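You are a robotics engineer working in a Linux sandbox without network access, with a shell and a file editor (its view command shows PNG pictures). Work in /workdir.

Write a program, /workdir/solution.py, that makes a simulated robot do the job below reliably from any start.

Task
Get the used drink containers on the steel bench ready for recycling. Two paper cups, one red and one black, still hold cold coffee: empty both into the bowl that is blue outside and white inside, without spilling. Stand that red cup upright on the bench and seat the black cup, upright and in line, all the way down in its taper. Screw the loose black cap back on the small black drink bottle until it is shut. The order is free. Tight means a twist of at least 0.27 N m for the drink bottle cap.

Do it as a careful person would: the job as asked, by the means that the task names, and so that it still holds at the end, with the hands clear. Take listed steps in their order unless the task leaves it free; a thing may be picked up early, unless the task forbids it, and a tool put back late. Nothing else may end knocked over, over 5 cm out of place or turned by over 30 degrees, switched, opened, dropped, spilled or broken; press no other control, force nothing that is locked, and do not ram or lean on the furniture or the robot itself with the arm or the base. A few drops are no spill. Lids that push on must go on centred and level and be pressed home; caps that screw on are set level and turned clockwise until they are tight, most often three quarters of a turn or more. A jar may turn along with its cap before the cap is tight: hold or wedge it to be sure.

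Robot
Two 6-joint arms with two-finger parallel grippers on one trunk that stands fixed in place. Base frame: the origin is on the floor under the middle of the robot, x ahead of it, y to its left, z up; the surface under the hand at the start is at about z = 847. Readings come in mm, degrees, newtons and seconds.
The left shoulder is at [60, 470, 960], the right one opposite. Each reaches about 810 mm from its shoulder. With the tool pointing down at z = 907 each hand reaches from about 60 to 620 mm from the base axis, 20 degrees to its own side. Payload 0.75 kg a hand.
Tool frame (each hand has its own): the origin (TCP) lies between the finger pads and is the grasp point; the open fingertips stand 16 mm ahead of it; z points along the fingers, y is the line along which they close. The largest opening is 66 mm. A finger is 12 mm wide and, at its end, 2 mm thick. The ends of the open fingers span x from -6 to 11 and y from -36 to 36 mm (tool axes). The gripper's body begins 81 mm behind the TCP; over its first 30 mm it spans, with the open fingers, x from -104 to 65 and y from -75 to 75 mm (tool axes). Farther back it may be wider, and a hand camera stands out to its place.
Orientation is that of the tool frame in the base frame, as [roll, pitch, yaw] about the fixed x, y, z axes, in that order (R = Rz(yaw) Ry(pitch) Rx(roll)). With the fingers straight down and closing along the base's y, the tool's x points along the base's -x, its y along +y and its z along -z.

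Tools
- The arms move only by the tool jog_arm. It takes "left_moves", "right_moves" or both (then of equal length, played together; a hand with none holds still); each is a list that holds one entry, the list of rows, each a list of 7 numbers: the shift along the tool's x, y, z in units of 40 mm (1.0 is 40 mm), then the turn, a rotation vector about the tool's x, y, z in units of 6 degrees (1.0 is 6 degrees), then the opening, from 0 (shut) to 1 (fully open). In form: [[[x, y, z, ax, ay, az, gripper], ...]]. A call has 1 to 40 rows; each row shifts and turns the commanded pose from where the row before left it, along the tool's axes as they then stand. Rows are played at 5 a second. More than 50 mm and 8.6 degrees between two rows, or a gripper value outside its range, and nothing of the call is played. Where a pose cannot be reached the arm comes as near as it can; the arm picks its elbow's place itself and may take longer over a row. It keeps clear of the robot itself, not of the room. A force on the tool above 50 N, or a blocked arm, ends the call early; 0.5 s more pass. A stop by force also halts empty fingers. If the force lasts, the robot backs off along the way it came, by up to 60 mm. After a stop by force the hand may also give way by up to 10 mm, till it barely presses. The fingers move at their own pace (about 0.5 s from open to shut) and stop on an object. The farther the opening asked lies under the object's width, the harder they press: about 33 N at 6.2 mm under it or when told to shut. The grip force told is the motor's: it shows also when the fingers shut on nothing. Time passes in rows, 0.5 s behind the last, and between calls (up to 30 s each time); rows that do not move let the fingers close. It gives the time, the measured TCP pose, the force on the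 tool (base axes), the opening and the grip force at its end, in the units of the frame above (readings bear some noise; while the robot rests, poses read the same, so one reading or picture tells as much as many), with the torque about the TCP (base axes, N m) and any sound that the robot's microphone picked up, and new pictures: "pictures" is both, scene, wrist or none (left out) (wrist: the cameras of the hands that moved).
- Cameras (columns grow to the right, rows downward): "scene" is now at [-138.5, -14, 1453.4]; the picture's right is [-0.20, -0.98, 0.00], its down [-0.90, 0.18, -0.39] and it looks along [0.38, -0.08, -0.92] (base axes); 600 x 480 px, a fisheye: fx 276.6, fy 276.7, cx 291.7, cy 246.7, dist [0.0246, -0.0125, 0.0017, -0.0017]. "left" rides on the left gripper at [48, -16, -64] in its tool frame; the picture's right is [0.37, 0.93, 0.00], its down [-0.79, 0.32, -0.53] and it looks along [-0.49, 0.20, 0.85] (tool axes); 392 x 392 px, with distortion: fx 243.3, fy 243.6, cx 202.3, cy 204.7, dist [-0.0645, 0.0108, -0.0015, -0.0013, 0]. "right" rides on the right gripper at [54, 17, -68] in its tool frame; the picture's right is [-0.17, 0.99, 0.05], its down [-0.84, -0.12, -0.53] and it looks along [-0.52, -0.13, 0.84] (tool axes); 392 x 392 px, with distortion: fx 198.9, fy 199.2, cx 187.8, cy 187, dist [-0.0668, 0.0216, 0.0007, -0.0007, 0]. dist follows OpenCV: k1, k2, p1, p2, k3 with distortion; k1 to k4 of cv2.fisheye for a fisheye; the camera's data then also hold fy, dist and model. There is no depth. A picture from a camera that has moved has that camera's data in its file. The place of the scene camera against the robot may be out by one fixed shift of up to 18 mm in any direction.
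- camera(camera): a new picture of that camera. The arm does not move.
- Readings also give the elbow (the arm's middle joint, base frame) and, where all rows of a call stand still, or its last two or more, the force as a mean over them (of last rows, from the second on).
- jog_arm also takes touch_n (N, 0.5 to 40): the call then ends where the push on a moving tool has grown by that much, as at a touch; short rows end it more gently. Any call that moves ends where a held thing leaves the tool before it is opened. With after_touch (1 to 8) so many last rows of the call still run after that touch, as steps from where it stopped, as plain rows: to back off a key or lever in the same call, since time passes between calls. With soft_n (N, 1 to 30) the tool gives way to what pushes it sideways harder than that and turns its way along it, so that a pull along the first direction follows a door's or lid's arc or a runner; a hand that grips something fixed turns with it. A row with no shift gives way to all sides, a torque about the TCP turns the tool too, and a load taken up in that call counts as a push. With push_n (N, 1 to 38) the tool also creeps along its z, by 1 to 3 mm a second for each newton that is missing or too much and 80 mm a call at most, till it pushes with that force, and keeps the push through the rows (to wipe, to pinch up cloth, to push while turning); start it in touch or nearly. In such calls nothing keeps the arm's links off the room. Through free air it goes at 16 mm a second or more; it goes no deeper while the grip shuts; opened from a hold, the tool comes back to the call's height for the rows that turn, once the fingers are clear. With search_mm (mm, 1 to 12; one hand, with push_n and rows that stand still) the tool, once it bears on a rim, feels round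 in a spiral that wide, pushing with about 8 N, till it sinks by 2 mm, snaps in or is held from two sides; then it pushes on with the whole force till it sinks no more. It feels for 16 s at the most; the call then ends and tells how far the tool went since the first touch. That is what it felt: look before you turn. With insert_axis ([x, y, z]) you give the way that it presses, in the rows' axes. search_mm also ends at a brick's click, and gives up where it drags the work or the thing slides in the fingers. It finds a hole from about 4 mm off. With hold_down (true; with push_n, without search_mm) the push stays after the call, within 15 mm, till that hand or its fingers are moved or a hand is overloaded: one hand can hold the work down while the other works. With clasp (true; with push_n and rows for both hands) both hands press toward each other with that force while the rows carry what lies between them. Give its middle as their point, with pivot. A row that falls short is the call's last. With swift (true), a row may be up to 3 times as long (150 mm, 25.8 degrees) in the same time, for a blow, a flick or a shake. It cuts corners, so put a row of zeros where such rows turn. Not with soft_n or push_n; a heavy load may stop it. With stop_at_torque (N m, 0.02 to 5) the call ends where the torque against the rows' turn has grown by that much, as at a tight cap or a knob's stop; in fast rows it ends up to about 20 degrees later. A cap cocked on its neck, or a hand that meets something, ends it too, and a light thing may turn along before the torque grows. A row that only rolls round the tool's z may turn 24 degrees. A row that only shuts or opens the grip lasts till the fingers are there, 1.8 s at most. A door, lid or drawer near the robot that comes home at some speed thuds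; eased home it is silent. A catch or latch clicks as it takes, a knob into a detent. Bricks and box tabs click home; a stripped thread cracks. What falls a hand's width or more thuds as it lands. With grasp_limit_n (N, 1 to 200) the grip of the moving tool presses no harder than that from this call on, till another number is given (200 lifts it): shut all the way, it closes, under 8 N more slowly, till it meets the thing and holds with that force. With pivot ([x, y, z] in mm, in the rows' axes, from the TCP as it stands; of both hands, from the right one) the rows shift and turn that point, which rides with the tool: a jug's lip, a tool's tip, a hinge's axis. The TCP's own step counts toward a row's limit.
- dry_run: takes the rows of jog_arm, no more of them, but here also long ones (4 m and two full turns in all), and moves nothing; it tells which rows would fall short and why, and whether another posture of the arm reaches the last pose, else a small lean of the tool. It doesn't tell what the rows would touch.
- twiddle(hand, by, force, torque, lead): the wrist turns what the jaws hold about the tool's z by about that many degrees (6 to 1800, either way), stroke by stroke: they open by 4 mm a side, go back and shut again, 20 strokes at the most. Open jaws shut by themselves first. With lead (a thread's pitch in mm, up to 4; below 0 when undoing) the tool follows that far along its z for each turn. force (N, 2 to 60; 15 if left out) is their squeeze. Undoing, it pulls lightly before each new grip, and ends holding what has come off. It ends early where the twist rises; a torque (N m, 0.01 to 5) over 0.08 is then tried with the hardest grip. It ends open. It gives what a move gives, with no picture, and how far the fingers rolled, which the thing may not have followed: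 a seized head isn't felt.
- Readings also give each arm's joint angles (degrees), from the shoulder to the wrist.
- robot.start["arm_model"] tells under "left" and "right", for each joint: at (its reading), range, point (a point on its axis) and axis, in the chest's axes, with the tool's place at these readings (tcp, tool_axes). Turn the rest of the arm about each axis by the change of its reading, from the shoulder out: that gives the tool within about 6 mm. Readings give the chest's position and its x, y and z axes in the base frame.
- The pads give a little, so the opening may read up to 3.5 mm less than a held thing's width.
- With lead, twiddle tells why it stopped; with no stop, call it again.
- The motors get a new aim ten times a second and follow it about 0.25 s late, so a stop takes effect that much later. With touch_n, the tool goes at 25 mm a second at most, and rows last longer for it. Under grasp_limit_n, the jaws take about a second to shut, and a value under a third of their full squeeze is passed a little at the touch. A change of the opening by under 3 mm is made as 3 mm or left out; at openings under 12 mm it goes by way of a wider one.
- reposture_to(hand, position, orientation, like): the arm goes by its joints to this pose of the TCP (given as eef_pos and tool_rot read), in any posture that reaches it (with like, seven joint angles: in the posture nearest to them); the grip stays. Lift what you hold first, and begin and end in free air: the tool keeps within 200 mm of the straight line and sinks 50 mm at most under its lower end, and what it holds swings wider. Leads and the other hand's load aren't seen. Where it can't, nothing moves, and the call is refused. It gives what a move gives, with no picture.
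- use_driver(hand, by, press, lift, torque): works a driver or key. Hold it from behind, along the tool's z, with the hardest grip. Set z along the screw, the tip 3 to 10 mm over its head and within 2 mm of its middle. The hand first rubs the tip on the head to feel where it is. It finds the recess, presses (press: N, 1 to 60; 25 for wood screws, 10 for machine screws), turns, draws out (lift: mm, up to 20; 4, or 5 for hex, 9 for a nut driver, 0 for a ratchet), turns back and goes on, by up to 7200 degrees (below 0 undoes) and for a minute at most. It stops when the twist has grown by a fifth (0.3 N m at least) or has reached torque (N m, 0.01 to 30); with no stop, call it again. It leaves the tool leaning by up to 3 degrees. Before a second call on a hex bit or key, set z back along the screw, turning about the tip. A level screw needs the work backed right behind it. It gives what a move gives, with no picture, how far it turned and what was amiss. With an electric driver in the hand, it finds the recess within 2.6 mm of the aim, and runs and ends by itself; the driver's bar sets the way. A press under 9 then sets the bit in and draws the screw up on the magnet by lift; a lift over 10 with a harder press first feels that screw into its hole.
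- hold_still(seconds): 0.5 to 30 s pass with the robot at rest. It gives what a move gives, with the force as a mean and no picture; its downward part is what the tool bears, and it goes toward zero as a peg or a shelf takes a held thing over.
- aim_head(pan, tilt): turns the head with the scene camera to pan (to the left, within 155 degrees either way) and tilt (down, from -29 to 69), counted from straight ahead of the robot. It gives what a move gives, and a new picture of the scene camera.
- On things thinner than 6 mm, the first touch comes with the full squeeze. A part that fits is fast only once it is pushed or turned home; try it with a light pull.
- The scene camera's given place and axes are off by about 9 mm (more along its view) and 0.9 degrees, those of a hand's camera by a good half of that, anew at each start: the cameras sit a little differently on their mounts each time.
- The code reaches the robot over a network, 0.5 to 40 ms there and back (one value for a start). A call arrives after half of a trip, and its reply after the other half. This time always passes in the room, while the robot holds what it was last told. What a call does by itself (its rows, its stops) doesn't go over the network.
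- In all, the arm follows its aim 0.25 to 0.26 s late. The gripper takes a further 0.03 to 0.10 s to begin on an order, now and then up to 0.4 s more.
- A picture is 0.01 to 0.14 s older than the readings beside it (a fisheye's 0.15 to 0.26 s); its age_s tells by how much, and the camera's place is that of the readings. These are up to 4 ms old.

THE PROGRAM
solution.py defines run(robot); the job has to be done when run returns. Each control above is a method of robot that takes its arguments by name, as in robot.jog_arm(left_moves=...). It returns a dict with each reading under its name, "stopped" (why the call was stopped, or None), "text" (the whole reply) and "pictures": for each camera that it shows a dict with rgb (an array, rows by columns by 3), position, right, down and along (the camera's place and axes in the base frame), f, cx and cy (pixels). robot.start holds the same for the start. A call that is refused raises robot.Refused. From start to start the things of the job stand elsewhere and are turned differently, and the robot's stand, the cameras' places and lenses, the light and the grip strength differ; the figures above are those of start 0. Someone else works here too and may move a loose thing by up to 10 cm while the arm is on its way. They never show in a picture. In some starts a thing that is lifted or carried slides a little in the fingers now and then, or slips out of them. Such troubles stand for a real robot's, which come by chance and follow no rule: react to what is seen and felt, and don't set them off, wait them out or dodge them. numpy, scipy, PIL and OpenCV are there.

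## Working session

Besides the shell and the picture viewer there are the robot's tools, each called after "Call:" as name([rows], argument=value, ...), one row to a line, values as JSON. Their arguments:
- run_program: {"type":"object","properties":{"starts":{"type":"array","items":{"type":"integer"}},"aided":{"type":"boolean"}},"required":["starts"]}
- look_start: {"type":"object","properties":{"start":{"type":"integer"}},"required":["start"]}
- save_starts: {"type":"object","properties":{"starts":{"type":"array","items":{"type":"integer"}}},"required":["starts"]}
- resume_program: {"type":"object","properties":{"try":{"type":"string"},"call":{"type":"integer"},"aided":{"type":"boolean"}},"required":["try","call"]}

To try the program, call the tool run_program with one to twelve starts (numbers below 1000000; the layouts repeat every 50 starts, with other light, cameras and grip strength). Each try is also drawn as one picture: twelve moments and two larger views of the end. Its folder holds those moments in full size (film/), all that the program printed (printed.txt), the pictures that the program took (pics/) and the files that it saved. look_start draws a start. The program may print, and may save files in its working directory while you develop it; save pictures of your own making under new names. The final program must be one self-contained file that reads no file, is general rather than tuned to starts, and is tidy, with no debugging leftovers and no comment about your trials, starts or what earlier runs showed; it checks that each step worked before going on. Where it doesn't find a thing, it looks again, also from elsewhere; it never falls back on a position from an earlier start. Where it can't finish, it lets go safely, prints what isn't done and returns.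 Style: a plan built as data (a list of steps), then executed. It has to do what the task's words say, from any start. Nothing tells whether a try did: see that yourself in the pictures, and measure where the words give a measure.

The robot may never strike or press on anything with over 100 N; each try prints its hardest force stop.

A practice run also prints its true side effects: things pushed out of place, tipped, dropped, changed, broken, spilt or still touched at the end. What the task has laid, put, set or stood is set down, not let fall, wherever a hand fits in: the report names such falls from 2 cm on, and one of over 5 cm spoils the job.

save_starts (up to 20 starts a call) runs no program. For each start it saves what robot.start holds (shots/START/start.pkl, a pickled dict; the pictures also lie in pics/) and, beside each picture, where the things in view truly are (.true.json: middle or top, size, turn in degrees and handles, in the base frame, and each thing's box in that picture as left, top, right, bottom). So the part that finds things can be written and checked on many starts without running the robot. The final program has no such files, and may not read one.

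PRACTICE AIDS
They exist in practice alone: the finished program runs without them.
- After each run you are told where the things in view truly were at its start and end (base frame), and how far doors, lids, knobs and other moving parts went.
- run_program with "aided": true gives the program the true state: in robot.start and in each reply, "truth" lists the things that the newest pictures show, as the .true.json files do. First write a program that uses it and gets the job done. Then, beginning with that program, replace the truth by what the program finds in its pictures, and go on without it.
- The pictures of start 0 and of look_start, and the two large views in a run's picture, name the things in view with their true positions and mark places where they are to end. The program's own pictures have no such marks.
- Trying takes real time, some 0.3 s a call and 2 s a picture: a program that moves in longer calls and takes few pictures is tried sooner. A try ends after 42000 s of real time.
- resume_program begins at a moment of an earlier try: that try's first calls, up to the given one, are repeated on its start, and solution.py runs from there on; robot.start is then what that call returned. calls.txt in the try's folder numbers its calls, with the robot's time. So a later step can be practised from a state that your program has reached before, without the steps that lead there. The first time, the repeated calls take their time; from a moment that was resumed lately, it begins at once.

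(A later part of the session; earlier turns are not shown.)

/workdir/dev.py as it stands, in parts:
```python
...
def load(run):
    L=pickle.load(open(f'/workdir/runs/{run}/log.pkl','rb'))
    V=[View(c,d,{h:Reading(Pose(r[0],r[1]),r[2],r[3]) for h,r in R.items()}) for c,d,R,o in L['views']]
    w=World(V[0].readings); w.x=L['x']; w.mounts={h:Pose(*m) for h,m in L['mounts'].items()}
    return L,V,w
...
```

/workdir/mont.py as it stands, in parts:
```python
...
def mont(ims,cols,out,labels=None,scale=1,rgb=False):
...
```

```bash
cd /workdir && cat src/f_skills.py src/g_cups.py
```

```text
# ---------------------------------------------------------------- taking and setting down

def grip_at(height, pitch, point):
    """A thing's pose in the frame of a pitched tool, with its axis at that height passing through a tool point."""
    R = tool_axes(0, pitch).T
    return Pose(np.array(point, float) - R @ Z * height, R)


def holding(grip, place, heading):
    """The tool pose that holds a thing upright with its foot at a place."""
    ahead = unit(np.cross(Y, grip.axis))
    R = turn(Z * heading) @ np.array([ahead, np.cross(grip.axis, ahead), grip.axis])
    return Pose(place - R @ grip.p, R)


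def backed_off(pose, distance):
    return pose.shifted(-distance * pose.axis)


def headings(hand, place, spread=60):
    return heading_of(place - shoulder(hand)) + np.linspace(-spread, spread, 13)


CUP_GRIPS = [grip_at(44, pitch, (0, 0, -3)) for pitch in (35, 45)]
STEADYING_GRIP = grip_at(88, 7, (3, 0, 2))
SCREWING_GRIP = grip_at(2.5, 90, (1, 0, FINGERTIP))
GRIPS = {"red cup": CUP_GRIPS, "black cup": CUP_GRIPS,
         "bottle": [STEADYING_GRIP] + [grip_at(100, pitch, (3, 0, 2)) for pitch in (20, 35)],
         "cap": [SCREWING_GRIP] + [grip_at(6.5, pitch, (2, 0, 14.5)) for pitch in (65, 45)]}
SQUEEZE = {"red cup": 5, "black cup": 5, "bottle": 7, "cap": 18}
NARROWEST = {"red cup": 0.0, "black cup": 0.0, "bottle": 40.0, "cap": 0.0}
HOVER, LIFT = 75.0, 12.0
WORTH_A_MOVE = 1.5


def ways_to(planner, grip, place):
    """The cost of each heading at which a hand might get to a thing at a place, and away again."""
    spread = 130 if grip.axis[2] < -0.95 else 60
    return [(planner.cost(*(backed_off(holding(grip, place, heading), d) for d in (0, HOVER))), heading)
            for heading in headings(planner.hand, place, spread)]


def reach_cost(world, hand, name, grip, place=None):
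    return cheapest(ways_to(Planner(world, hand, [name]), grip, world.place(name) if place is None else place))[0]


def best_taking(world, hand, name, grip, onward=None):
    """The cost and the heading for taking a thing, such that it can be carried on to a tool pose."""
    place, laden = world.place(name), Planner(world, hand, [name], (name, grip))

    def carried_on(cost, heading):
        stuck = onward and laden.route(holding(grip, place + Z * LIFT, heading), onward) is None
        return np.inf if stuck else cost, heading

    return cheapest_refined(ways_to(Planner(world, hand, [name]), grip, place), carried_on)


def best_reached(arm, options, pose_for):
    """The cost and the choice of the cheapest option to whose pose an arm has a free way."""
    planner = Planner(arm.world, arm.hand)
    return cheapest_refined(options, lambda cost, choice: (
        np.inf if planner.route(arm.pose, pose_for(choice)) is None else cost, choice))


def close_on(rig, hand, name, grip, onward=None):
    """Bring the fingers round a standing thing, looking at it on the way, and shut them."""
    world, arm, shape = rig.world, rig.arms[hand], rig.world.shapes[name]
    arm.set_gap(2 * shape.radius + 18)
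    for _ in range(4):
        place = world.place(name)
        cost, heading = best_taking(world, hand, name, grip, onward)
        if cost == np.inf:
            raise Trouble(f"the {hand} hand can't get at the {name}")
        hover = backed_off(holding(grip, place, heading), HOVER)
        arm.travel(hover)
        for back in (HOVER / 2, 0, 0):
            world.loosen(name, 1.5)
            if name not in rig.look(hand) or np.linalg.norm(world.place(name) - place) > 15:
                break
            arm.engaged = name
            arm.move_to(backed_off(holding(grip, world.place(name), heading), back))
        else:
            seen = arm.pose.inverse() @ upright(world.place(name))
            arm.set_gap(NARROWEST[name], grasp_limit_n=SQUEEZE[name])
            if abs(arm.reading.gap / shape.radius - 1.75) > 0.4:
                raise Trouble(f"the fingers missed the {name}")
            return seen.shifted(-Y * seen(shape.middle))
        arm.slide(hover, pace=GENTLE)
        arm.engaged = None
        rig.look("scene")
        if name not in world.standing:
            break
    raise Trouble(f"the {name} keeps evading the {hand} hand")


def take(rig, hand, name, grip, onward=None):
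    arm = rig.arms[hand]
    rig.world.held[hand] = name, close_on(rig, hand, name, grip, onward)
    rig.world.forget(name)
    arm.slide(arm.pose.shifted(Z * LIFT))
    return check_grip(rig, hand)


def check_grip(rig, hand, around=True):
    """Look at what a hand holds, and past it if asked; gives the thing's pose in the tool frame."""
    world, view = rig.world, rig.picture(hand)
    name, grip = world.held[hand]
    world.held[hand] = name, world.sight_in_hand(view, name, grip) or grip
    if around:
        world.study(view)
    return world.held[hand][1]


def lower_to_touch(arm, pose, most, lag=4.5):
    """Sink from a pose by so much at most; tells whether something held the arm back by lag before that."""
    for depth in np.arange(4, most + 1, 3):
        arm.slide(pose.shifted(-Z * depth))
        trace("touch", depth, pose.p[2] - arm.pose.p[2])  # DEV
        if pose.p[2] - arm.pose.p[2] < depth - lag:
            arm.slide(arm.pose.shifted(-Z * 1.5))
            return True
    return False


def let_go(rig, hand, back=HOVER):
    arm = rig.arms[hand]
    name, arm.engaged = arm.engaged, None
    rig.world.held.pop(hand, None)
    arm.set_gap(2 * rig.world.shapes[name].radius + 18)
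    while back > 25 and Planner(rig.world, hand).joints([backed_off(arm.pose, back)]) is None:
        back -= 10
    arm.slide(backed_off(arm.pose, back), pace=GENTLE)


def set_down(rig, hand, spot):
    world, arm = rig.world, rig.arms[hand]
    name, grip = world.held[hand]
    hovering = functools.partial(holding, grip, spot + Z * (LIFT + 6))
    cost, heading = best_reached(arm, ways_to(Planner(world, hand), grip, spot), hovering)
    if cost == np.inf:
        raise Trouble(f"the {name} can't be carried to its place")
    arm.travel(hovering(heading))
    grip = check_grip(rig, hand)
    above = holding(grip, flat(spot) + Z * (world.bench + 5), heading)
    if Planner(world, hand).cost(above) == np.inf:
        raise Trouble(f"there is no room to set down the {name}")
    arm.move_to(above)
    lower_to_touch(arm, above, 10)
    world.put(name, (arm.pose @ grip).p, 4.0)
    let_go(rig, hand)
    if name not in rig.look(hand):
        raise Trouble(f"the {name} isn't standing where it was set down")


def put_away(rig, hand, cost_at=lambda spot: 0.0):
    """Set what a hand holds down near by, where that is easy and cost_at is small."""
    world, planner = rig.world, Planner(rig.world, hand)
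    name, grip = world.held[hand]

    def judged(_, cost, ways, spot):
        carrying, _ = best_reached(rig.arms[hand], ways, functools.partial(holding, grip, spot + Z * (LIFT + 6)))
        return cost + carrying + min(cost_at(spot), 20), spot

    spots = [(np.linalg.norm(spot - world.place(name)) / 800, ways_to(planner, grip, spot), spot)
             for spot in rig.free_spots(name, world)]
    cost, spot = cheapest_refined([(cost + cheapest(ways)[0], cost, ways, spot) for cost, ways, spot in spots], judged)
    trace("put", name, cost, spot)  # DEV
    if cost == np.inf:
        raise Trouble(f"there is no place to set down the {name}")
    set_down(rig, hand, spot)


@dataclass
class Shift:
    """Where a thing is to stand, and how it gets there if it has to be moved."""
    name: str
    spot: np.ndarray
    hand: str = None
    grip: Pose = None
    onward: Pose = None


def plan_shift(rig, world, name, cost_at, hindrance=lambda spot: 0.0):
    """The cost and the shift that have a thing stand where cost_at and hindrance are small.

    hindrance takes longer to work out, and is least with the thing gone: at the spot None.
    """
    place, least = world.place(name), hindrance(None)
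    hindrance_at = functools.cache(lambda *spot: hindrance(np.array(spot)) - least)

    def judged(cost, shift):
        if shift.hand and hindrance_at(*shift.spot) < np.inf:
            cost += (best_taking(world, shift.hand, name, shift.grip, shift.onward)[0]
                     - reach_cost(world, shift.hand, name, shift.grip)) / 2
        return cost + hindrance_at(*shift.spot), shift

    staying = cheapest_refined([(cost_at(place) + least, Shift(name, place))], judged)
    if staying[0] <= least + WORTH_A_MOVE:
        return staying
    spots = [(cost_at(spot) + least + WORTH_A_MOVE + np.linalg.norm(spot - place) / 800, spot)
             for spot in rig.free_spots(name, world)]
    options = []
    for hand, grip in itertools.product(HANDS, GRIPS[name]):
        taking, planner = reach_cost(world, hand, name, grip), Planner(world, hand, [name])
        for cost, spot in spots:
            if cost + taking / 2 < staying[0]:
                ways = ways_to(planner, grip, spot)
                for putting, heading in (cheapest(ways[:6]), cheapest(ways[6:])):
                    shift = Shift(name, spot, hand, grip, holding(grip, spot + Z * (LIFT + 6), heading))
                    options.append((cost + (taking + putting) / 2, shift))
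    return cheapest([staying, cheapest_refined([option for option in options if option[0] < staying[0]], judged)])


def carry_out(rig, cost, shift):
    trace("shift", cost, *([shift.name, shift.hand, shift.spot] if shift else [0, 0]))  # DEV
    if cost == np.inf:
        raise Trouble("the things can't be brought within reach")
    if shift.hand:
        take(rig, shift.hand, shift.name, shift.grip, shift.onward)
        set_down(rig, shift.hand, shift.spot)
        rig.park(shift.hand)


# ---------------------------------------------------------------- the cups

POURING_PACE = 11.0
DRAINED_TILT = 92.0
PRESSING_GRIPS = [grip_at(NESTED_CUP + 56, pitch, (0, 0, 0)) for pitch in (35, 45)]


def pour_poses(grip, bowl, heading, side, steepest, short):
    """Tool poses that tip a cup forward and to one side, with its lip a little short of the bowl's middle.

    The farther forward it tips, the better the stream clears the lower finger, and the steeper the tool must stand.
    """
    level, ahead = holding(grip, bowl, heading).R, turn(Z * heading) @ X
    sine, cosine = -level[2, 2], np.hypot(*level[:2, 2])
    poses = []
    for tilt in np.radians(np.linspace(0.01, 108, 13)):
        fall = sine * np.cos(tilt) + cosine * np.sin(tilt) * np.cos(np.radians(45))
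        fall = np.clip(fall, np.sin(np.radians(26)), np.sin(np.radians(steepest)))
        lip = np.arccos(np.clip((fall - sine * np.cos(tilt)) / (cosine * np.sin(tilt)), 0, 1))
        R = turn(turn(Z * (90 + side * np.degrees(lip))) @ ahead * np.degrees(tilt)) @ level
        R = turn(Z * (heading - heading_of(R[:, 2]))) @ R
        cup = Pose(np.zeros(3), R) @ grip
        stream = cup(Z * CUP.height) + unit(flat(cup.axis)) * (CUP.radius * cup.axis[2] + 6) + short * ahead
        poses.append(Pose(bowl - flat(stream) + Z * (BOWL.height + 12 - cup(CUP.rings())[:, 2].min()), R))
    return poses


def ways_to_pour(planner, grip, bowl):
    """The cost of each manner of pouring, and its arguments for pour_poses."""
    return [(planner.cost(*pour_poses(grip, bowl, heading, side, *style)[::2]) + extra, (heading, side, *style))
            for heading in headings(planner.hand, bowl) for side in (-1, 1)
            for *style, extra in ((58, 3, 0), (50, 10, 0.25), (43, 17, 0.7), (36, 26, 1.8))]


def best_pours(world, name):
    """For each hand and grip that can empty a cup: the cost, the hand, the grip and the tool's poses."""
    bowl, pours = world.place("bowl"), []
    for hand, grip in itertools.product(HANDS, CUP_GRIPS):
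        cost, manner = cheapest(ways_to_pour(Planner(world, hand, [name], (name, grip)), grip, bowl))
        if cost < np.inf:
            pours.append((cost, hand, grip, pour_poses(grip, bowl, *manner)))
    if not pours:
        raise Trouble("no hand can pour into the bowl")
    return pours


def carry_over(rig, hand, target, plan):
    """Carry a cup to the first of the poses that plan(grip, place) gives for a thing, and give these poses.

    The thing is looked at from a little way off and from above, and followed if it has been moved.
    """
    world, arm = rig.world, rig.arms[hand]
    for _ in range(4):
        if target not in world.standing:
            break
        place = world.place(target)
        over = plan(world.held[hand][1], place)[0]
        stand_off = over.shifted(-unit(flat(over.axis)) * (world.shapes[target].radius + 45))
        if Planner(world, hand).cost(stand_off) < np.inf:
            arm.travel(stand_off)
            world.loosen(target, 1.5)
            check_grip(rig, hand)
        if target in world.standing and np.linalg.norm(world.place(target) - place) < 15:
            arm.travel(plan(world.held[hand][1], world.place(target))[0])
            grip = check_grip(rig, hand)
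            rig.look("scene")
            if target in world.standing and np.linalg.norm(world.place(target) - place) < 15:
                return plan(grip, world.place(target))
    raise Trouble(f"the {target} isn't where it was")


def empty_cup(rig, name):
    """Take a cup, first moving it to where the better hand for pouring gets at it, and tip it out over the bowl."""
    world = rig.world
    rig.locate(name, "bowl")
    pours = best_pours(world, name)

    def best_pourer(place):
        return cheapest((cost - cheapest(pours)[0] + reach_cost(world, hand, name, grip, place), hand, grip, poses[0])
                        for cost, hand, grip, poses in pours)

    def plan(grip, bowl):
        cost, manner = best_reached(arm, ways_to_pour(Planner(world, hand), grip, bowl),
                                    lambda manner: pour_poses(grip, bowl, *manner)[0])
        if cost == np.inf:
            raise Trouble(f"the {hand} hand can't pour into the bowl")
        trace("pour", hand, cost, np.array(manner))  # DEV
        return pour_poses(grip, bowl, *manner)

    carry_out(rig, *plan_shift(rig, world, name, lambda place: best_pourer(place)[0]))
    _, hand, grip, onward = best_pourer(world.place(name))
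    arm = rig.arms[hand]
    take(rig, hand, name, grip, onward)
    poses = carry_over(rig, hand, "bowl", plan)
    arm.slide(*poses, pace=POURING_PACE)
    rig.call("hold_still", seconds=2.5)
    tilt = angle_between(arm.pose.R @ check_grip(rig, hand, around=False).axis, Z)
    trace("tilt", tilt)  # DEV
    reached = int(np.argmin([arm.pose.apart(pose)[1] for pose in poses]))
    arm.slide(*poses[reached::-1], pace=BRISK)
    if tilt < DRAINED_TILT:
        raise Trouble(f"the {name} didn't tip far enough")


def nesting_poses(grip, place, heading):
    """Tool poses with a cup over the one at a place, as deep in it as the fingertips allow, and left behind."""
    fingertips = grip.inverse()(finger_corners(0, 1, [0]))[:, 2].min()
    over, inside = (holding(grip, place + Z * height, heading)
                    for height in (CUP.height + 14, max(CUP.height + 5 - fingertips, NESTED_CUP)))
    return over, inside, backed_off(inside, HOVER)


def ways_to_nest(world, hand, grip, place):
    planner = Planner(world, hand, ["red cup", "black cup"], ("black cup", grip))
    return [(planner.cost(*nesting_poses(grip, place, heading)), heading) for heading in headings(hand, place)]


def stand_red_cup(rig):
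    """Stand the red cup where the black one can be put into it, and out of the way of the work that follows."""
    hand = rig.world.carrier("red cup")
    if not hand:
        return rig.locate("red cup")
    resting, cleared = rig.at_rest({}), rig.at_rest({"black cup": None})
    _, pourer, grip, pour = cheapest((cost + min(reach_cost(resting, side, "black cup", grip), WORTH_A_MOVE), side, grip, poses)
                                     for cost, side, grip, poses in best_pours(cleared, "black cup"))
    _, capping = plan_capping(rig, cleared)

    def hindrance(spot):
        then, later = resting.imagined({"red cup": spot}), cleared.imagined({"red cup": spot})
        costs = [reach_cost(then, pourer, "black cup", grip), Planner(later, pourer, (), ("black cup", grip)).cost(*pour[::4])]
        return np.minimum(costs + (capping.costs(later) if capping else []), 6).sum()

    least = hindrance(None)
    put_away(rig, hand, lambda spot: min(cheapest(ways_to_nest(cleared, pourer, grip, spot))[0], 4) + hindrance(spot) - least)
    rig.park(hand)


def nest_cups(rig):
    """Lower the black cup into the red one, and leave it there."""
    world = rig.world

    def best_nester(place):
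        return cheapest((cost + cheapest(ways_to_nest(world, hand, grip, place))[0], hand, grip) for cost, hand, grip in takes)

    def plan(grip, place):
        cost, heading = best_reached(arm, ways_to_nest(world, hand, grip, place),
                                     lambda heading: nesting_poses(grip, place, heading)[0])
        if cost == np.inf:
            raise Trouble(f"the {hand} hand can't get over the red cup")
        return nesting_poses(grip, place, heading)

    hand = world.carrier("black cup")
    if not hand:
        rig.locate("red cup", "black cup")
        takes = [(reach_cost(world, hand, "black cup", grip), hand, grip) for hand in HANDS for grip in CUP_GRIPS]
        carry_out(rig, *plan_shift(rig, world, "red cup", lambda place: best_nester(place)[0]))
        _, hand, grip = best_nester(world.place("red cup"))
        take(rig, hand, "black cup", grip)
    arm = rig.arms[hand]
    over, inside, _ = carry_over(rig, hand, "red cup", plan)
    arm.move_to(over)
    arm.slide(inside)
    trace("nested", arm.pose.p - inside.p)  # DEV
    if (arm.pose @ check_grip(rig, hand, around=False)).p[2] > world.bench + CUP.height - 8:
        arm.slide(arm.pose.shifted(Z * 20))
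        raise Trouble("the black cup didn't go into the red one")
    world.shapes["red cup"] = CUP_STACK
    world.loosen("red cup", 3.0)
    let_go(rig, hand)


def press_cup_home(rig):
    """Take the upper cup by its rim, push it down until the fingers slide, and measure how it sits."""
    world = rig.world
    cost, hand, grip = cheapest((reach_cost(world, hand, "red cup", grip)
                                 + np.linalg.norm(rig.arms[hand].pose.p - world.place("red cup")) / 100, hand, grip)
                                for hand in HANDS for grip in PRESSING_GRIPS)
    arm = rig.arms[hand]
    trace("sits", world.sight_upper_cup(rig.picture(hand)), rig)  # DEV
    close_on(rig, hand, "red cup", grip)
    lower_to_touch(arm, arm.pose, 4)
    let_go(rig, hand)
    view = rig.picture(hand)
    upper = "red cup" in world.study(view) and world.sight_upper_cup(view)
    trace("sits", upper, rig)  # DEV
    if not upper or upper.p[2] > NESTED_CUP + 9 or angle_between(upper.axis, Z) > 9:
        raise Trouble("the black cup isn't seen to sit right down in the red one")
    rig.park(hand)
```

```bash
cd /workdir && cat src/h_bottle.py src/i_plan.py devtail.py dev.py abort_tail.py exp_tail.py t_dry.py show.sh
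```

```text
# ---------------------------------------------------------------- the bottle

WRIST_END = 155.0
OVER_MOUTH = 22.0
THREAD_PITCH = 2.8
TIGHT_READING = 0.36
NEAR_ENOUGH = 150.0


def over_neck(hand, grip, bottle, height):
    """The upright tool pose with the cap's lower edge this high over the bottle's foot."""
    R = tool_axes(heading_of(bottle - shoulder(hand)), 90)
    return Pose(bottle + Z * height + CAP.middle - R @ grip(CAP.middle), R)


def capping_cost(world, hand, bottle):
    """The cost for a hand to turn the cap on a bottle at this place, while the other steadies it."""
    poses = [over_neck(hand, SCREWING_GRIP, bottle, BOTTLE.height + height) for height in (-10, OVER_MOUTH)]
    turning = Planner(world, hand, ["bottle"]).cost(*poses)
    if turning == np.inf:
        return turning
    return turning + cheapest(ways_to(Planner(world, OTHER[hand], ["bottle", "cap"]), STEADYING_GRIP, bottle))[0]


@dataclass
class Capping:
    """The hand that turns the cap, and where bottle and cap are to stand before that."""
    hand: str
    bottle: Shift
    cap: Shift

    def costs(self, world):
        costs = [capping_cost(world, self.hand, self.bottle.spot)]
        for shift in (self.bottle, self.cap):
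            costs.append(0 if world.has_room(shift.name, shift.spot) else np.inf)
            if shift.hand:
                costs += [reach_cost(world, shift.hand, shift.name, shift.grip, place) for place in (None, shift.spot)]
            world = world.imagined({shift.name: shift.spot})
        return costs + [reach_cost(world, self.hand, "cap", SCREWING_GRIP)]


def plan_cap_shift(rig, world, hand):
    return plan_shift(rig, world, "cap", functools.partial(reach_cost, world, hand, "cap", SCREWING_GRIP))


def plan_capping(rig, world):
    def plan(_, hand):
        cost, bottle = plan_shift(rig, world, "bottle", functools.partial(capping_cost, world, hand),
                                  lambda spot: plan_cap_shift(rig, world.imagined({"bottle": spot}), hand)[0])
        return cost, bottle and Capping(hand, bottle, plan_cap_shift(rig, world.imagined({"bottle": bottle.spot}), hand)[1])

    return cheapest_refined([(plan_cap_shift(rig, world.imagined({"bottle": None}), hand)[0]
                              + plan_shift(rig, world, "bottle", functools.partial(capping_cost, world, hand))[0], hand)
                             for hand in HANDS], plan)


def meet_at_bottle(rig, hand, grip):
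    """Bring one hand over the neck, and grip the bottle with the other."""
    world, holder = rig.world, rig.arms[OTHER[hand]]
    place = world.place("bottle")
    rig.arms[hand].travel(over_neck(hand, grip, place, BOTTLE.height + OVER_MOUTH))
    held = close_on(rig, holder.hand, "bottle", STEADYING_GRIP)
    world.put("bottle", (holder.pose @ held)(BOTTLE.middle), 2.0)
    if np.linalg.norm(world.place("bottle") - place) > 15:
        rig.arms[hand].travel(over_neck(hand, grip, world.place("bottle"), BOTTLE.height + OVER_MOUTH))


def aim_at_mouth(rig, hand):
    """Look at the bottle's mouth past the cap, and bring the cap right over it."""
    world, arm = rig.world, rig.arms[hand]
    grip = check_grip(rig, hand, around=False)
    if angle_between(grip.axis, -Z) > 12:
        raise Trouble("the cap sits askew in the fingers")
    places = []
    for aside in (30, 24, 36, 20):
        over = over_neck(hand, grip, world.place("bottle"), BOTTLE.height + 12)
        arm.slide(over.shifted(-aside * over.R[:, 0]), pace=GENTLE)
        place = world.sight_mouth(rig.picture(hand), world.place("bottle"))
        if place is None:
            continue
        for earlier in places:
            if np.linalg.norm(place - earlier) < 2.5:
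                over = over_neck(hand, grip, (place + earlier) / 2, BOTTLE.height + 7)
                arm.move_to(over, within=0.9)
                return over
        places.append(place)
    raise Trouble("the bottle's mouth can't be seen")


def start_cap(rig):
    """Set the cap level on the neck, and turn it until the thread has drawn it in."""
    world = rig.world
    rig.locate("bottle", "cap")
    cost, capping = plan_capping(rig, world)
    carry_out(rig, cost, capping and capping.bottle)
    hand = capping.hand
    rig.locate("bottle", "cap")
    carry_out(rig, *plan_cap_shift(rig, world, hand))
    meet_at_bottle(rig, hand, take(rig, hand, "cap", SCREWING_GRIP))
    trace("step", "seating", hand)  # DEV
    seat_cap(rig, hand)


def seat_cap(rig, hand):
    world, arm = rig.world, rig.arms[hand]
    for _ in range(4):
        over = aim_at_mouth(rig, hand)
        grip = world.held[hand][1]
        trace("over", rig)  # DEV
        lower_to_touch(arm, over, 22, lag=6)
        trace("edge", (arm.pose @ grip).p[2] - world.bench, rig)  # DEV
        jammed = arm.roll(WRIST_END - arm.wound, grip(CAP.middle), THREAD_PITCH, stop_at_torque=0.15)
        sunk = world.bench + BOTTLE.height - (arm.pose @ grip).p[2]
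        trace("turned", sunk, rig)  # DEV
        if not jammed and 2 < sunk < 14:
            del world.held[hand]
            world.put("bottle", (arm.pose @ grip).p, 2.0)
            world.shapes["bottle"] = CAPPED_BOTTLE
            return
        arm.roll(-20 - arm.wound, grip(CAP.middle), -THREAD_PITCH)
        arm.slide(arm.pose.shifted(Z * (sunk + 12)))
    raise Trouble("the cap doesn't find the bottle's thread")


def tighten_cap(rig):
    """Turn the cap, stroke by stroke, until the wrist reads a twist well over what counts as tight."""
    world, grip = rig.world, SCREWING_GRIP
    hand = next((hand for hand in HANDS if rig.arms[hand].engaged == "cap"), None)
    if not hand:
        rig.locate("bottle")
        cost, shift, hand = cheapest((*plan_shift(rig, world, "bottle", functools.partial(capping_cost, world, hand)), hand)
                                     for hand in HANDS)
        carry_out(rig, cost, shift)
        rig.arms[hand].set_gap(2 * CAP.radius + 18)
        meet_at_bottle(rig, hand, grip)
        rig.arms[hand].engaged = "cap"
        rig.arms[hand].move_to(over_neck(hand, grip, world.place("bottle"), SEATED_CAP))
    arm, holder = rig.arms[hand], rig.arms[OTHER[hand]]
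    holder.set_gap(NARROWEST["bottle"], grasp_limit_n=16)
    centre = flat(world.place("bottle")) + Z * (arm.pose.p[2] - 1.5)
    for squeeze in (18, 22, 28, 34):
        arm.set_gap(2 * CAP.radius + 14)
        arm.roll(-WRIST_END - arm.wound, np.zeros(3))
        arm.move_to(Pose(centre, swing(arm.pose.axis, -Z) @ arm.pose.R))
        arm.set_gap(0, grasp_limit_n=squeeze)
        trace("regrip", rig)  # DEV
        if abs(arm.reading.gap - 2 * CAP.radius) > 4:
            raise Trouble("the fingers missed the cap")
        if arm.roll(2 * WRIST_END - 40, np.zeros(3), THREAD_PITCH + 5, step=7, stop_at_torque=0.09):
            for _ in range(20):
                trace("twist", arm.wound, arm.reading.twist, holder.reading.gap, rig)  # DEV
                if arm.reading.twist > TIGHT_READING:
                    let_go(rig, hand, back=35)
                    let_go(rig, holder.hand)
                    return
                arm.roll(3, np.zeros(3), 0.5)
    raise Trouble("the cap doesn't get tight")


def return_bottle(rig):
    """Bring the bottle back if it had to be moved far."""
    def strayed(spot):
        return np.linalg.norm(flat(spot - rig.homes["bottle"])) / NEAR_ENOUGH

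    for hand in HANDS:
        rig.park(hand)
    if strayed(rig.world.place("bottle")) > 1:
        rig.locate("bottle")
        carry_out(rig, *plan_shift(rig, rig.world, "bottle", lambda spot: strayed(spot) + 5 * (strayed(spot) > 0.9)))


# ---------------------------------------------------------------- the plan

def clear_hands(rig):
    """Let go of what the hands grip, set down what they carry, and park them."""
    for hand in sorted(HANDS, key=lambda hand: (hand in rig.world.held, rig.arms[hand].engaged == "bottle")):
        for _ in range(TRIES):
            try:
                if hand in rig.world.held:
                    put_away(rig, hand)
                elif rig.arms[hand].engaged:
                    let_go(rig, hand)
                rig.park(hand)
                break
            except Trouble as trouble:
                print(f"While clearing the hands: {trouble}")
                trace("Trouble", trouble)  # DEV


def inspect(rig):
    clear_hands(rig)
    seen = rig.look("scene")
    trace("final", seen)  # DEV


@dataclass
class Step:
    what: str
    action: object
    arguments: tuple = ()
    after: tuple = ("find the things",)


PLAN = [
    Step("find the things", Rig.survey, after=()),
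    Step("empty the red cup", empty_cup, ("red cup",)),
    Step("stand the red cup on the bench", stand_red_cup, after=("empty the red cup",)),
    Step("empty the black cup", empty_cup, ("black cup",)),
    Step("put the black cup in the red one", nest_cups, after=("stand the red cup on the bench", "empty the black cup")),
    Step("press the black cup home", press_cup_home, after=("put the black cup in the red one",)),
    Step("set the cap on the bottle", start_cap),
    Step("tighten the cap", tighten_cap, after=("set the cap on the bottle",)),
    Step("stand the bottle near its old place", return_bottle),
    Step("check the result", inspect),
]
TRIES = 3


def attempt(rig, step):
    for _ in range(TRIES):
        trace("step", step.what)  # DEV
        try:
            step.action(rig, *step.arguments)
            return True
        except Trouble as trouble:
            print(f"Trying to {step.what}: {trouble}")
            trace("Trouble", trouble)  # DEV
            clear_hands(rig)
    return False


def run(robot):
    rig, to_do = Rig(robot), [step.what for step in PLAN]
    for step in PLAN:
        if not set(step.after) & set(to_do) and attempt(rig, step):
            to_do.remove(step.what)
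    clear_hands(rig)
    print("Not done: " + "; ".join(to_do) if to_do else "All steps are done.")


# ================================================================ development only
import pickle, traceback, time, base64, zlib
T0 = time.time()
np.set_printoptions(precision=1, suppress=True, linewidth=200, floatmode='fixed')
OUT = open('out.txt', 'w', buffering=1); DEVS = dict(n=0, views=[], truth=None, calls=[], snaps={})
def say(*a): print(*[f'{x:.2f}' if isinstance(x, (float, np.floating)) else x for x in a], file=OUT)
def trace(kind, *a):
    if kind == 'call':
        c, args, r = a; DEVS['n'] += 1
        h = args.get('hand') or ('left' if 'left_moves' in args else 'right')
        rows = args.get(h + '_moves', [[]])[0]
        text = [l for l in r['text'].split('\n') if l and not re.match(r'(clock|left_|right_|chest|head|left joints|right joints|truth)', l)]
        say(f"  c{DEVS['n']} t{r['clock']:.0f} w{time.time() - T0:.0f}/{time.process_time():.0f} {c if c != 'jog_arm' else ''} {h[0]} {len(rows)}r", {k: v for k, v in args.items() if 'moves' not in k} or '',
            'z%.1f' % r[h + '_eef_pos'][2], 'F', np.array(r[h + '_contact_force']), 'gap', r[h + '_finger_gap'], r[h + '_finger_force'], r['stopped'] or '', ('TEXT ' + ' | '.join(text)) if text else '')
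        DEVS['calls'].append((c, args, {k: v for k, v in r.items() if k != 'pictures'}))
        DEVS['snaps'][DEVS['n']] = snap()
    elif kind == 'sight':
        view, name, shape, fit, pose, mask, suits, red, miss, chi = a
        say(f'    sight v{vid(view)} {view.camera} {name} ag {fit.agreement:.2f} seen {fit.seen:.2f} chi {chi:.0f}', miss, '' if suits else 'UNSUITED', 'MISS' if not suits or chi > 25 or fit.agreement < FAIR_AGREEMENT else '')
        DEVS['views'][vid(view)][1].append((name, view.pixels(pose(shape.outline(pose.inverse().p, 60)[0])), view.pixels(fit.pose(shape.outline(fit.pose.inverse().p, 60)[0]))))
    elif kind == 'looks' or kind == 'candidate' and a[2] <= 0: pass
    elif kind == 'step': DEVS['snaps'][DEVS['n']] = snap(); say('STEP', DEVS['n'], *a)
    elif kind == 'sits':
        T = [t for t in [c for c in DEVS['calls'] if 'clock' in c[2]][-1][2].get('truth', []) if 'paper' in t['name']]
        say(' sits', *((a[0].p, angle_between(a[0].axis, Z)) if a[0] else ['unseen']), *(('TRUE', np.subtract(T[1]['centre'], T[0]['centre']), T[0]['tilt'], T[1]['tilt']) if len(T) == 2 else ()))
    elif any(isinstance(x, Rig) for x in a): say(' ', kind, *[x for x in a if not isinstance(x, Rig)], truth_of('bottle', kind))
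    else: say('   ' if kind in ('settle', 'candidate') else '', kind, *a)
def truth_of(word, kind):
    g = DEVS['rig']
    if 'truth' not in g.robot.start: return ''
    h = next((h for h in HANDS if g.arms[h].engaged == 'bottle'), 'scene'); r = g.robot.camera(camera=h); DEVS['n'] += 1
    T = [t for t in r['truth'] if word in t['name']]; DEVS['calls'].append(('camera', dict(v=vid(View(h, r['pictures'][h], g.world.readings)), kind=kind), dict(truth=r['truth'])))
    return f"v{len(DEVS['views']) - 1} TRUE " + (f"cap-bottle {np.subtract(T[1]['centre'], T[0]['centre'])} yaw {T[0].get('yaw')} {T[1].get('yaw')} tilt {T[0]['tilt']} {T[1]['tilt']} est err {(g.world.place('bottle') - T[0]['centre'] + 81 * Z)}" if len(T) == 2 else '?')
def snap(full=True):
    g = DEVS['rig']; w = g.world; t = lambda p: (p.p.tolist(), p.R.tolist())
    return dict(x=w.x.tolist(), P=w.P.tolist(), part=dict(w.part), mounts={h: t(m) for h, m in w.mounts.items()}, standing=list(w.standing), held={h: (n, t(p)) for h, (n, p) in w.held.items()},
                shapes={n: s.profile for n, s in w.shapes.items()}, homes={n: p.tolist() for n, p in g.homes.items()}, spots=np.array(g.bare_spots).round(1).tolist() if full else None, arms={h: (t(a.command), a.opening, a.sense.tolist(), a.trim.tolist(), a.engaged) for h, a in g.arms.items()})
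def restore(g, s):
    w = g.world; t = lambda p: Pose(np.array(p[0]), np.array(p[1]))
    w.x, w.P, w.part, w.standing = np.array(s['x']), np.array(s['P']), s['part'], s['standing']
    w.mounts = {h: t(m) for h, m in s['mounts'].items()}; w.held = {h: (n, t(p)) for h, (n, p) in s['held'].items()}; g.homes = {n: np.array(p) for n, p in s['homes'].items()}
    for n, p in s['shapes'].items(): w.shapes[n] = __import__('dataclasses').replace(w.shapes[n], profile=p)
    for h, a in s['arms'].items(): A = g.arms[h]; A.command, A.opening, A.sense, A.trim = t(a[0]), a[1], np.array(a[2]), np.array(a[3]); A.engaged = a[4]
    DEVS['n'] = s['n']; g.bare_spots = list(np.array(s['spots']))
def vid(view):
    for i, v in enumerate(DEVS['views']):
        if v[0] is view: return i
    DEVS['views'].append((view, [])); return len(DEVS['views']) - 1
_picture = Rig.picture
def _pic(self, camera):
    v = _picture(self, camera); DEVS['n'] += 1; say(f"  c{DEVS['n']} picture v{vid(v)} {camera}"); return v
Rig.picture = _pic
_init = Rig.__init__
def _ini(self, robot): _init(self, robot); DEVS['rig'] = self; 'RESUME' in globals() and restore(self, pickle.loads(zlib.decompress(base64.b64decode(RESUME))))
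Rig.__init__ = _ini
_run = run
def run(robot):
    try: _run(robot)
    except Exception: say(traceback.format_exc()); print(traceback.format_exc()[-400:])
    finally: pickle.dump(dict(views=[(v.camera, v.data, {h: (r.pose.p, r.pose.R, r.joints, r.gap) for h, r in v.readings.items()}, o) for v, o in DEVS['views']], calls=DEVS['calls'], snaps=DEVS['snaps'], mounts={h: (m.p, m.R) for h, m in DEVS['rig'].world.mounts.items()}, x=DEVS['rig'].world.x), open('log.pkl', 'wb'))
import os; os.environ['OMP_NUM_THREADS']='1'; os.environ['OPENBLAS_NUM_THREADS']='1'
import glob,pickle,sys,time,geo
from mont import mont
exec(''.join(open(f).read() for f in sorted(glob.glob('/workdir/src/*.py'))))
np.set_printoptions(precision=1,suppress=True,linewidth=200,floatmode='fixed')
EV=[]
def trace(*a): EV.append(a)
def true_places(T):
    o={}
    for t in T:
        n={'used paper cup':'black cup' if 'red cup' in o else 'red cup','used bowl':'bowl','empty drink bottle':'bottle','drink bottle cap':'cap'}.get(t['name'])
        if n: o[n]=np.array(t['centre'],float)-Z*SHAPES[n].height/2
    return o
def draw(view,items,mask=None,k=2):
    im=cv2.resize(view.data['rgb'],None,fx=k,fy=k,interpolation=cv2.INTER_CUBIC)
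    if mask is not None: im[cv2.resize(mask,None,fx=k,fy=k)<.5,2]|=96
    for shape,pose,c in items:
        for p in view.pixels(pose(shape.outline(pose.inverse().p,60)[0])): cv2.circle(im,((p+.5)*k-.5).round().astype(int).tolist(),1,c,-1)
    return im
def load(run):
    L=pickle.load(open(f'/workdir/runs/{run}/log.pkl','rb'))
    V=[View(c,d,{h:Reading(Pose(r[0],r[1]),r[2],r[3]) for h,r in R.items()}) for c,d,R,o in L['views']]
    w=World(V[0].readings); w.x=L['x']; w.mounts={h:Pose(*m) for h,m in L['mounts'].items()}
    return L,V,w
def at(L,w,n):
    s=L['snaps'][max(k for k in L['snaps'] if k<=n)]; t=lambda p:Pose(np.array(p[0]),np.array(p[1]))
    w.x,w.P,w.part,w.standing=np.array(s['x']),np.array(s['P']),dict(s['part']),list(s['standing']); w.held={h:(n,t(p)) for h,(n,p) in s['held'].items()}
    for n,p in s['shapes'].items(): w.shapes[n]=__import__('dataclasses').replace(w.shapes[n],profile=p)

_call = Rig.call
def _c(self, control, **a):
    r = _call(self, control, **a)
    if 'crack' in r['text'] or r['clock'] > 750: raise SystemError
    return r
Rig.call = _c

# quick version: no tilting, and stop at a crack
_pp = pour_poses
_slide = Arm.slide
def _s(self, *goals, **k): return _slide(self, *(goals[:2] if k.get('pace') == POURING_PACE else goals), **k)
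Arm.slide = _s; DRAINED_TILT = 0
# kinematic dry run of the whole plan with perfect perception
from dev import *
import dev, t_reach, traceback
dev.friction_lead=lambda *a:0
class Fake:
    class Refused(Exception): pass
    def __init__(s,st):
        s.start=geo.start(st); R=read_arms(s.start); s.pose={h:R[h].pose for h in HANDS}; s.gap={h:66 for h in HANDS}; s.rows=0; s.calls=0; s.tw=0
    def reply(s,stop=None):
        r=dict(stopped=stop,text='')
        for h in HANDS:
            q=solve_joints(h,s.pose[h]); assert q is not None and abs(q[5])<175 and abs(q[3])<175 and q[4]<126,q
            r.update({h+'_eef_pos':s.pose[h].p,h+'_tool_rot':Rotation.from_matrix(s.pose[h].R).as_euler('xyz',degrees=True),h+'_joint angles':np.insert(q,2,0),h+'_finger_gap':s.gap[h],h+'_moment':Z*.5})
        return r
    def jog_arm(s,**k):
        h='left' if 'left_moves' in k else 'right'; s.calls+=1
        for r in k[h+'_moves'][0]:
            q0=solve_joints(h,s.pose[h]); s.pose[h]=s.pose[h]@Pose(np.array(r[:3])*40,turn(np.array(r[3:6])*6)); s.rows+=1; s.reply()
            assert np.abs(solve_joints(h,s.pose[h])-q0).max()<30,'jump'
            e=s.rig.arms[h].engaged; s.gap[h]=max(66*r[6],1.9*SHAPES[e].radius if e else 0)
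        return s.reply('torque' if k.get('stop_at_torque')==.13 else None)
    def reposture_to(s,**k): return s.reply()
    hold_still=reposture_to
def job(st,moved=None):
    EV.clear(); t=time.time(); F=Fake(st); W=t_reach.ideal(st); out=[]
    homes={n:W.place(n) for n in W.standing}
    if moved is not None:
        g=np.random.default_rng(st*100+moved); n=list(SHAPES)[moved%5]
        for _ in range(100):
            p=W.place(n)+turn(Z*g.uniform(0,360))@X*g.uniform(50,100)
            if all(np.linalg.norm(p-W.place(o))>SHAPES[o].radius+SHAPES[n].radius+15 for o in W.standing if o!=n): W.put(n,p,1); out.append(f'[{n} {(p-homes[n])[:2].round()}]'); break
    def survey(g):
        F.rig=g
        for h in HANDS: g.park(h)
        g.world.x=W.x; g.world.standing=W.standing; g.homes=homes
        for h in HANDS: g.pictures_from_lookouts(h)
    def spots(g,o):
        hull=cv2.convexHull(np.array([p[:2] for p in homes.values()],np.float32))
        B=[t for t in geo.truth(st,'scene') if 'bench' in t['name']][0]; Rb=turn(Z*B['yaw']); loc=lambda p:(p-B['top'])@Rb; back=max(loc(homes[n])[1]*np.sign(Rb[0,1]) for n in ('bowl','bottle'))
        g.bare_spots=[p for p in grid(np.arange(250,700,25),np.arange(-350,351,25),[W.bench]) if cv2.pointPolygonTest(hull,p[:2].tolist(),True)>=-70 and (np.abs(loc(p)[:2])<np.array(B['size'])/2-55).all() and loc(p)[1]*np.sign(Rb[0,1])<back]
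    Rig.note_bare_spots=spots; PLAN[0].action=survey; Rig.picture=lambda g,c:None; World.study=lambda w,v:list(w.standing); World.sight_in_hand=lambda w,v,n,g:g
    def touch(arm,pose,most,lag=0): arm.slide(pose.shifted(-Z*{14:5,18:9,12:10}[most])); return True
    dev.lower_to_touch=touch; dev.holds_against_pull=lambda a:True; dev.print=lambda *a:out.append(a[0][:90]) if 'All' not in a[0] and a[0][:90] not in out else 0
    try: run(F)
    except Exception: out.append(traceback.format_exc()[-200:].replace(chr(10),' '))
    o=[f'{e[2][:3]}>{e[3][0]}({e[4][0]:.0f},{e[4][1]:.0f}) {e[1]:.1f}' if e[0]=='shift' else f'put{e[2]:.1f}' if e[0]=='put' else f'pour {e[1][0]}{e[2]:.1f}/{e[3][2]:.0f}' for e in EV if e[0]=='shift' and e[3] or e[0] in('put','pour')]
    return f'{st} {time.time()-t:.0f}s {F.rows}r '+' '.join(dict.fromkeys(o))+' '+' | '.join(out)
if __name__=='__main__':
    from multiprocessing import Pool
    for o in Pool(2).imap(job,[int(a) for a in sys.argv[1:]] or range(40)): print(o,flush=True)
#!/bin/bash
# show.sh RUNGLOB PATTERN
for R in runs/$1*; do echo "== $R"; grep -E "${2:-STEP|Trouble|Error|TEXT|shift}" $R/out.txt | sed 's/  */ /g' | cut -c1-${3:-150}; grep -E " c[0-9]+ t" $R/out.txt | tail -1 | cut -c1-30; done
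```

```bash
cd /workdir && ls runs | tr '\n' ' '; cat views.py geo.py mont.py; python3 - <<'E'
import pickle
L=pickle.load(open('runs/029_start52/log.pkl','rb'))
for c in L['calls']:
    if c[0]=='aim_head':
        for t in c[2]['truth']: print({k:v for k,v in t.items() if k!='box'})
        break
E
```

```text
003_start0 004_start0 004_start12 004_start5 004_start8 005_start2 005_start22 005_start3 005_start32 005_start36 005_start4 005_start6 005_start9 006_start0 006_start1 006_start3 007_start0 008_start0 009_start0 010_start0 011_start0 012_start20 012_start27 013_start20 014_start20 015_start20 016_start1 016_start27 016_start8 017_start1 017_start27 017_start30 017_start35 018_start35 019_start35 020_start35 021_start11 021_start2 021_start22 021_start3 021_start4 021_start5 021_start6 021_start9 022_start1 022_start11 022_start22 022_start6 023_start22 024_start4 025_start22 026_start22 027_start22 028_start11 028_start14 028_start2 028_start21 028_start22 028_start31 028_start32 028_start5 028_start6 028_start7 029_start52 029_start59 029_start60 029_start62 029_start63 029_start65 029_start66 029_start67 import sys,pickle,cv2,numpy as np
from mont import mont
# views.py cols scale run:i,j,k run:i-j
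ims=[];lab=[];k=float(sys.argv[2])
for a in sys.argv[3:]:
    r,ii=a.split(':'); V=pickle.load(open(f'runs/{r}/log.pkl','rb'))['views']
    for t in ii.split(','):
        t=t.split('-')
        for i in range(int(t[0]),min(int(t[-1])+1,len(V))):
            c,d,_,o=V[i]; im=cv2.resize(d['rgb'],None,fx=k*(1.3 if c=='scene' else 1),fy=k*(1.3 if c=='scene' else 1),interpolation=cv2.INTER_CUBIC); kk=k*(1.3 if c=='scene' else 1)
            im=(255*(im/255.)**.7).astype(np.uint8)
            for n,p,f in o[:8]:
                for P,col in ((p,(0,255,0)),(f,(255,0,0))):
                    for u in P[::2] if col[1] else P: cv2.circle(im,((u+.5)*kk-.5).round().astype(int).tolist(),0 if k<1.2 else 1,col,-1)
            if c=='scene': im=im[int(90*kk):int(391*kk),int(150*kk):int(451*kk)]
            ims.append(im); lab.append(f'{r[4:]} v{i} {c}')
mont(ims,int(sys.argv[1]),'tmp/a.png',lab,rgb=True)
import numpy as np, cv2, pickle, json
from scipy.spatial.transform import Rotation as Rot
def camR(p): return np.array([p['right'],p['down'],p['along']],float).T
def proj_c(p,Q):
    Q=np.atleast_2d(Q); d=p['dist']
    if p['model']=='fisheye':
        r=np.hypot(Q[:,0],Q[:,1])+1e-12; th=np.arctan2(r,Q[:,2])
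        td=th*(1+d[0]*th**2+d[1]*th**4+d[2]*th**6+d[3]*th**8)
        x,y=Q[:,0]/r*td,Q[:,1]/r*td
    else:
        a,b=Q[:,0]/Q[:,2],Q[:,1]/Q[:,2]; r2=a*a+b*b; k=1+d[0]*r2+d[1]*r2**2+d[4]*r2**3
        x=a*k+2*d[2]*a*b+d[3]*(r2+2*a*a); y=b*k+d[2]*(r2+2*b*b)+2*d[3]*a*b
    return np.c_[p['f']*x+p['cx'],p['fy']*y+p['cy']]
def proj(p,P,R=None,t=None):
    R=camR(p) if R is None else R; t=np.array(p['position']) if t is None else t
    return proj_c(p,(np.atleast_2d(P)-t)@R)
def start(s): return pickle.load(open(f'/workdir/shots/{s}/start.pkl','rb'))
def truth(s,c): return json.load(open(f'/workdir/shots/{s}/pics/000_{c}.true.json'))['things']
def toolR(d,h): return Rot.from_euler('xyz',d[h+'_tool_rot'],degrees=True).as_matrix()
def rays(p,uv):
    uv=np.asarray(uv,float).reshape(-1,1,2); K=np.array([[p['f'],0,p['cx']],[0,p['fy'],p['cy']],[0,0,1]])
    if p['model']=='fisheye':
        x=(uv[:,0,0]-p['cx'])/p['f']; y=(uv[:,0,1]-p['cy'])/p['fy']; td=np.hypot(x,y)+1e-12; th=td.copy(); d=p['dist']
        for _ in range(8): th=td/(1+d[0]*th**2+d[1]*th**4+d[2]*th**6+d[3]*th**8)
        return np.c_[x/td*np.sin(th),y/td*np.sin(th),np.cos(th)]
    n=cv2.undistortPointsIter(uv,K,np.array(p['dist']),None,None,(3,30,1e-8)).reshape(-1,2); v=np.c_[n,np.ones(len(n))]
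    return v/np.linalg.norm(v,axis=1)[:,None]
def joints(d,h): return np.radians(np.array(d[h+'_joint angles'])[[0,1,3,4,5,6]])
def model_fk(m,q,frames=False):
    idx=[0,1,3,4,5,6]; T=np.eye(4); ax=[];pt=[]
    for k,i in enumerate(idx):
        a=np.array(m['axis'][i]); a=a/np.linalg.norm(a); p=np.array(m['point'][i])+[0,0,960]
        ax.append(T[:3,:3]@a); pt.append(T[:3,:3]@p+T[:3,3])
        R=Rot.from_rotvec(a*(q[k]-np.radians(m['at'][i]))).as_matrix(); S=np.eye(4); S[:3,:3]=R; S[:3,3]=p-R@p; T=T@S
    P=T[:3,:3]@(np.array(m['tcp'])+[0,0,960])+T[:3,3]; R=T[:3,:3]@np.array(m['tool_axes']).T
    return (P,R,np.array(ax),np.array(pt)) if frames else (P,R)
def sample(img,uv):
    sh=uv.shape[:-1]; u=uv.reshape(-1,2).astype(np.float32)
    n=len(u); pad=(-n)%1000; u=np.vstack([u,np.zeros((pad,2),np.float32)]).reshape(-1,1000,2)
    return cv2.remap(img,u,None,cv2.INTER_LINEAR,borderMode=cv2.BORDER_REPLICATE).ravel()[:n].reshape(sh)
def edge_search(img,uv,n,reach):
    t=np.arange(-reach-1,reach+1.01,0.5); tan=np.c_[-n[:,1],n[:,0]]
    S=sum(sample(img,uv[:,None]+t[None,:,None]*n[:,None]+k*tan[:,None]) for k in (-1,0,1))/3
    G=S[:,2:]-S[:,:-2]; t=t[1:-1]
    rel=G/(S[:,2:]+S[:,:-2]+30)*2
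    pk=(G[:,1:-1]>=G[:,2:])&(G[:,1:-1]>G[:,:-2])
    sc=np.where(pk,np.minimum(rel[:,1:-1],0.35),0)*np.exp(-0.5*(t[1:-1]/reach)**2)
    k=sc.argmax(1)+1; i=np.arange(len(uv)); a,b,c=G[i,k-1],G[i,k],G[i,k+1]
    off=t[k]+0.25*(a-c)/np.minimum(a-2*b+c,-1e-6)
    return off,np.where(sc.max(1)>0,rel[i,k],0)
import sys,cv2,numpy as np,glob,os
def mont(ims,cols,out,labels=None,scale=1,rgb=False):
    if rgb: ims=[np.ascontiguousarray(i[:,:,::-1]) for i in ims]
    ims=[cv2.resize(i,None,fx=scale,fy=scale,interpolation=cv2.INTER_CUBIC if scale>1 else cv2.INTER_AREA) for i in ims]
    H=max(i.shape[0] for i in ims); W=max(i.shape[1] for i in ims)
    rows=(len(ims)+cols-1)//cols
    M=np.zeros((rows*H,cols*W,3),np.uint8)
    for k,i in enumerate(ims):
        y,x=k//cols*H,k%cols*W
        M[y:y+i.shape[0],x:x+i.shape[1]]=i
        if labels: cv2.putText(M,str(labels[k]),(x+3,y+14),0,0.45,(0,255,255),1)
    cv2.imwrite(out,M)
if __name__=='__main__':
    fs=sys.argv[4:]
    mont([cv2.imread(f) for f in fs],int(sys.argv[2]),sys.argv[1],[os.path.basename(f)[:-4] for f in fs],float(sys.argv[3]))
{'name': 'used paper cup', 'centre': [480.0, 131.0, 888.0], 'size': [57.0, 54.0, 58.0], 'yaw': -131.0, 'tilt': 0, 'foot_top_z': [859.0, 918.0]}
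{'name': 'used bowl', 'centre': [546.0, 9.0, 893.0], 'size': [150.0, 148.0, 68.0], 'yaw': 122.0, 'tilt': 0, 'foot_top_z': [859.0, 927.0]}
{'name': 'steel bench top', 'top': [1023.0, 182.0, 859.0], 'size': [1590.0, 736.0], 'yaw': -135.0}
{'name': 'used paper cup', 'centre': [605.0, 222.0, 888.0], 'size': [57.0, 54.0, 58.0], 'yaw': 5.0, 'tilt': 0, 'foot_top_z': [859.0, 918.0]}
{'name': 'empty drink bottle', 'centre': [455.0, -240.0, 940.0], 'size': [50.0, 50.0, 162.0], 'yaw': -141.0, 'tilt': 0, 'foot_top_z': [859.0, 1021.0]}
```

```bash
cd /workdir && python3 - <<'E'
from dev import *
ims=[]
for r in ['029_start52','021_start9','021_start3','029_start63']:
    L,V,w=load(r)
    v=[v for v in V if v.camera=='scene'][0]
    ims.append(v.data['rgb'])
mont('tmp/a.png',2,1.5,ims,rgb=True)
E
```

```text
Traceback (most recent call last):
  File "<stdin>", line 7, in <module>
  File "/workdir/mont.py", line 3, in mont
    if rgb: ims=[np.ascontiguousarray(i[:,:,::-1]) for i in ims]
                                      ~^^^^^^^^^^
TypeError: string indices must be integers, not 'tuple'
```

```bash
cd /workdir; python3 - <<'E'
from dev import *
ims=[]
for r in ['029_start52','021_start9','021_start3','029_start63']:
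    L,V,w=load(r)
    v=[v for v in V if v.camera=='scene'][0]
    ims.append(v.data['rgb'])
    names={}
    for c in L['calls']:
        for t in c[2].get('truth',[]): names.setdefault(t['name'],t)
    print(r,[(n,t.get('centre'),t.get('size'),t.get('yaw')) for n,t in names.items() if not any(k in n for k in ('paper cup','used bowl','drink bottle'))])
mont(ims,2,'tmp/a.png',scale=1.5,rgb=True)
E
```

```text
029_start52 [('steel bench top', None, [1590.0, 736.0], -135.0), ('dryer start button', [548.0, -601.0, 1199.0], None, None), ('used fork', [773.0, 196.0, 870.0], [195.0, 25.0, 22.0], -160.0), ('dish rack', [727.0, -285.0, 921.0], [414.0, 315.0, 123.0], -136.0), ('used teaspoon', [851.0, 159.0, 866.0], [140.0, 29.0, 14.0], -157.0), ('steel bench drawer', [903.0, 301.0, 718.0], None, None), ('used plate', [978.0, -20.0, 873.0], [200.0, 197.0, 20.0], -135.0)]
021_start9 [('steel bench top', None, [1590.0, 736.0], -87.0), ('used fork', [637.0, 332.0, 870.0], [195.0, 25.0, 22.0], -68.0), ('used teaspoon', [712.0, 347.0, 867.0], [140.0, 29.0, 14.0], -79.0), ('steel bench drawer', [552.0, 493.0, 718.0], None, None), ('used plate', [919.0, 300.0, 874.0], [200.0, 197.0, 20.0], -87.0), ('return tray', [906.0, 376.0, 871.0], [413.0, 300.0, 23.0], -87.0), ('used teacup', [839.0, 498.0, 895.0], [112.0, 86.0, 62.0], -87.0), ('dish rack', [938.0, -83.0, 918.0], [393.0, 299.0, 117.0], -95.0), ('dryer start button', [978.0, -378.0, 1200.0], None, None)]
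021_start3 [('steel bench top', None, [1590.0, 736.0], -87.0), ('used fork', [448.0, 394.0, 870.0], [195.0, 25.0, 22.0], -68.0), ('used teaspoon', [549.0, 413.0, 866.0], [140.0, 29.0, 14.0], -85.0), ('dish rack', [771.0, -86.0, 926.0], [454.0, 346.0, 135.0], -87.0), ('steel bench drawer', [428.0, 468.0, 717.0], None, None), ('used plate', [808.0, 368.0, 873.0], [200.0, 197.0, 20.0], -80.0), ('return tray', [785.0, 441.0, 870.0], [408.0, 325.0, 23.0], -80.0), ('used teacup', [697.0, 550.0, 894.0], [112.0, 86.0, 62.0], -80.0)]
029_start63 [('steel bench top', None, [1590.0, 736.0], -87.0), ('used fork', [495.0, 288.0, 869.0], [195.0, 25.0, 22.0], -72.0), ('used teaspoon', [584.0, 230.0, 865.0], [140.0, 29.0, 14.0], -92.0), ('steel bench drawer', [449.0, 423.0, 716.0], None, None), ('dish rack', [818.0, -169.0, 917.0], [399.0, 304.0, 119.0], -87.0), ('used plate', [817.0, 231.0, 872.0], [200.0, 197.0, 20.0], -93.0), ('dryer start button', [872.0, -449.0, 1198.0], None, None)]
```

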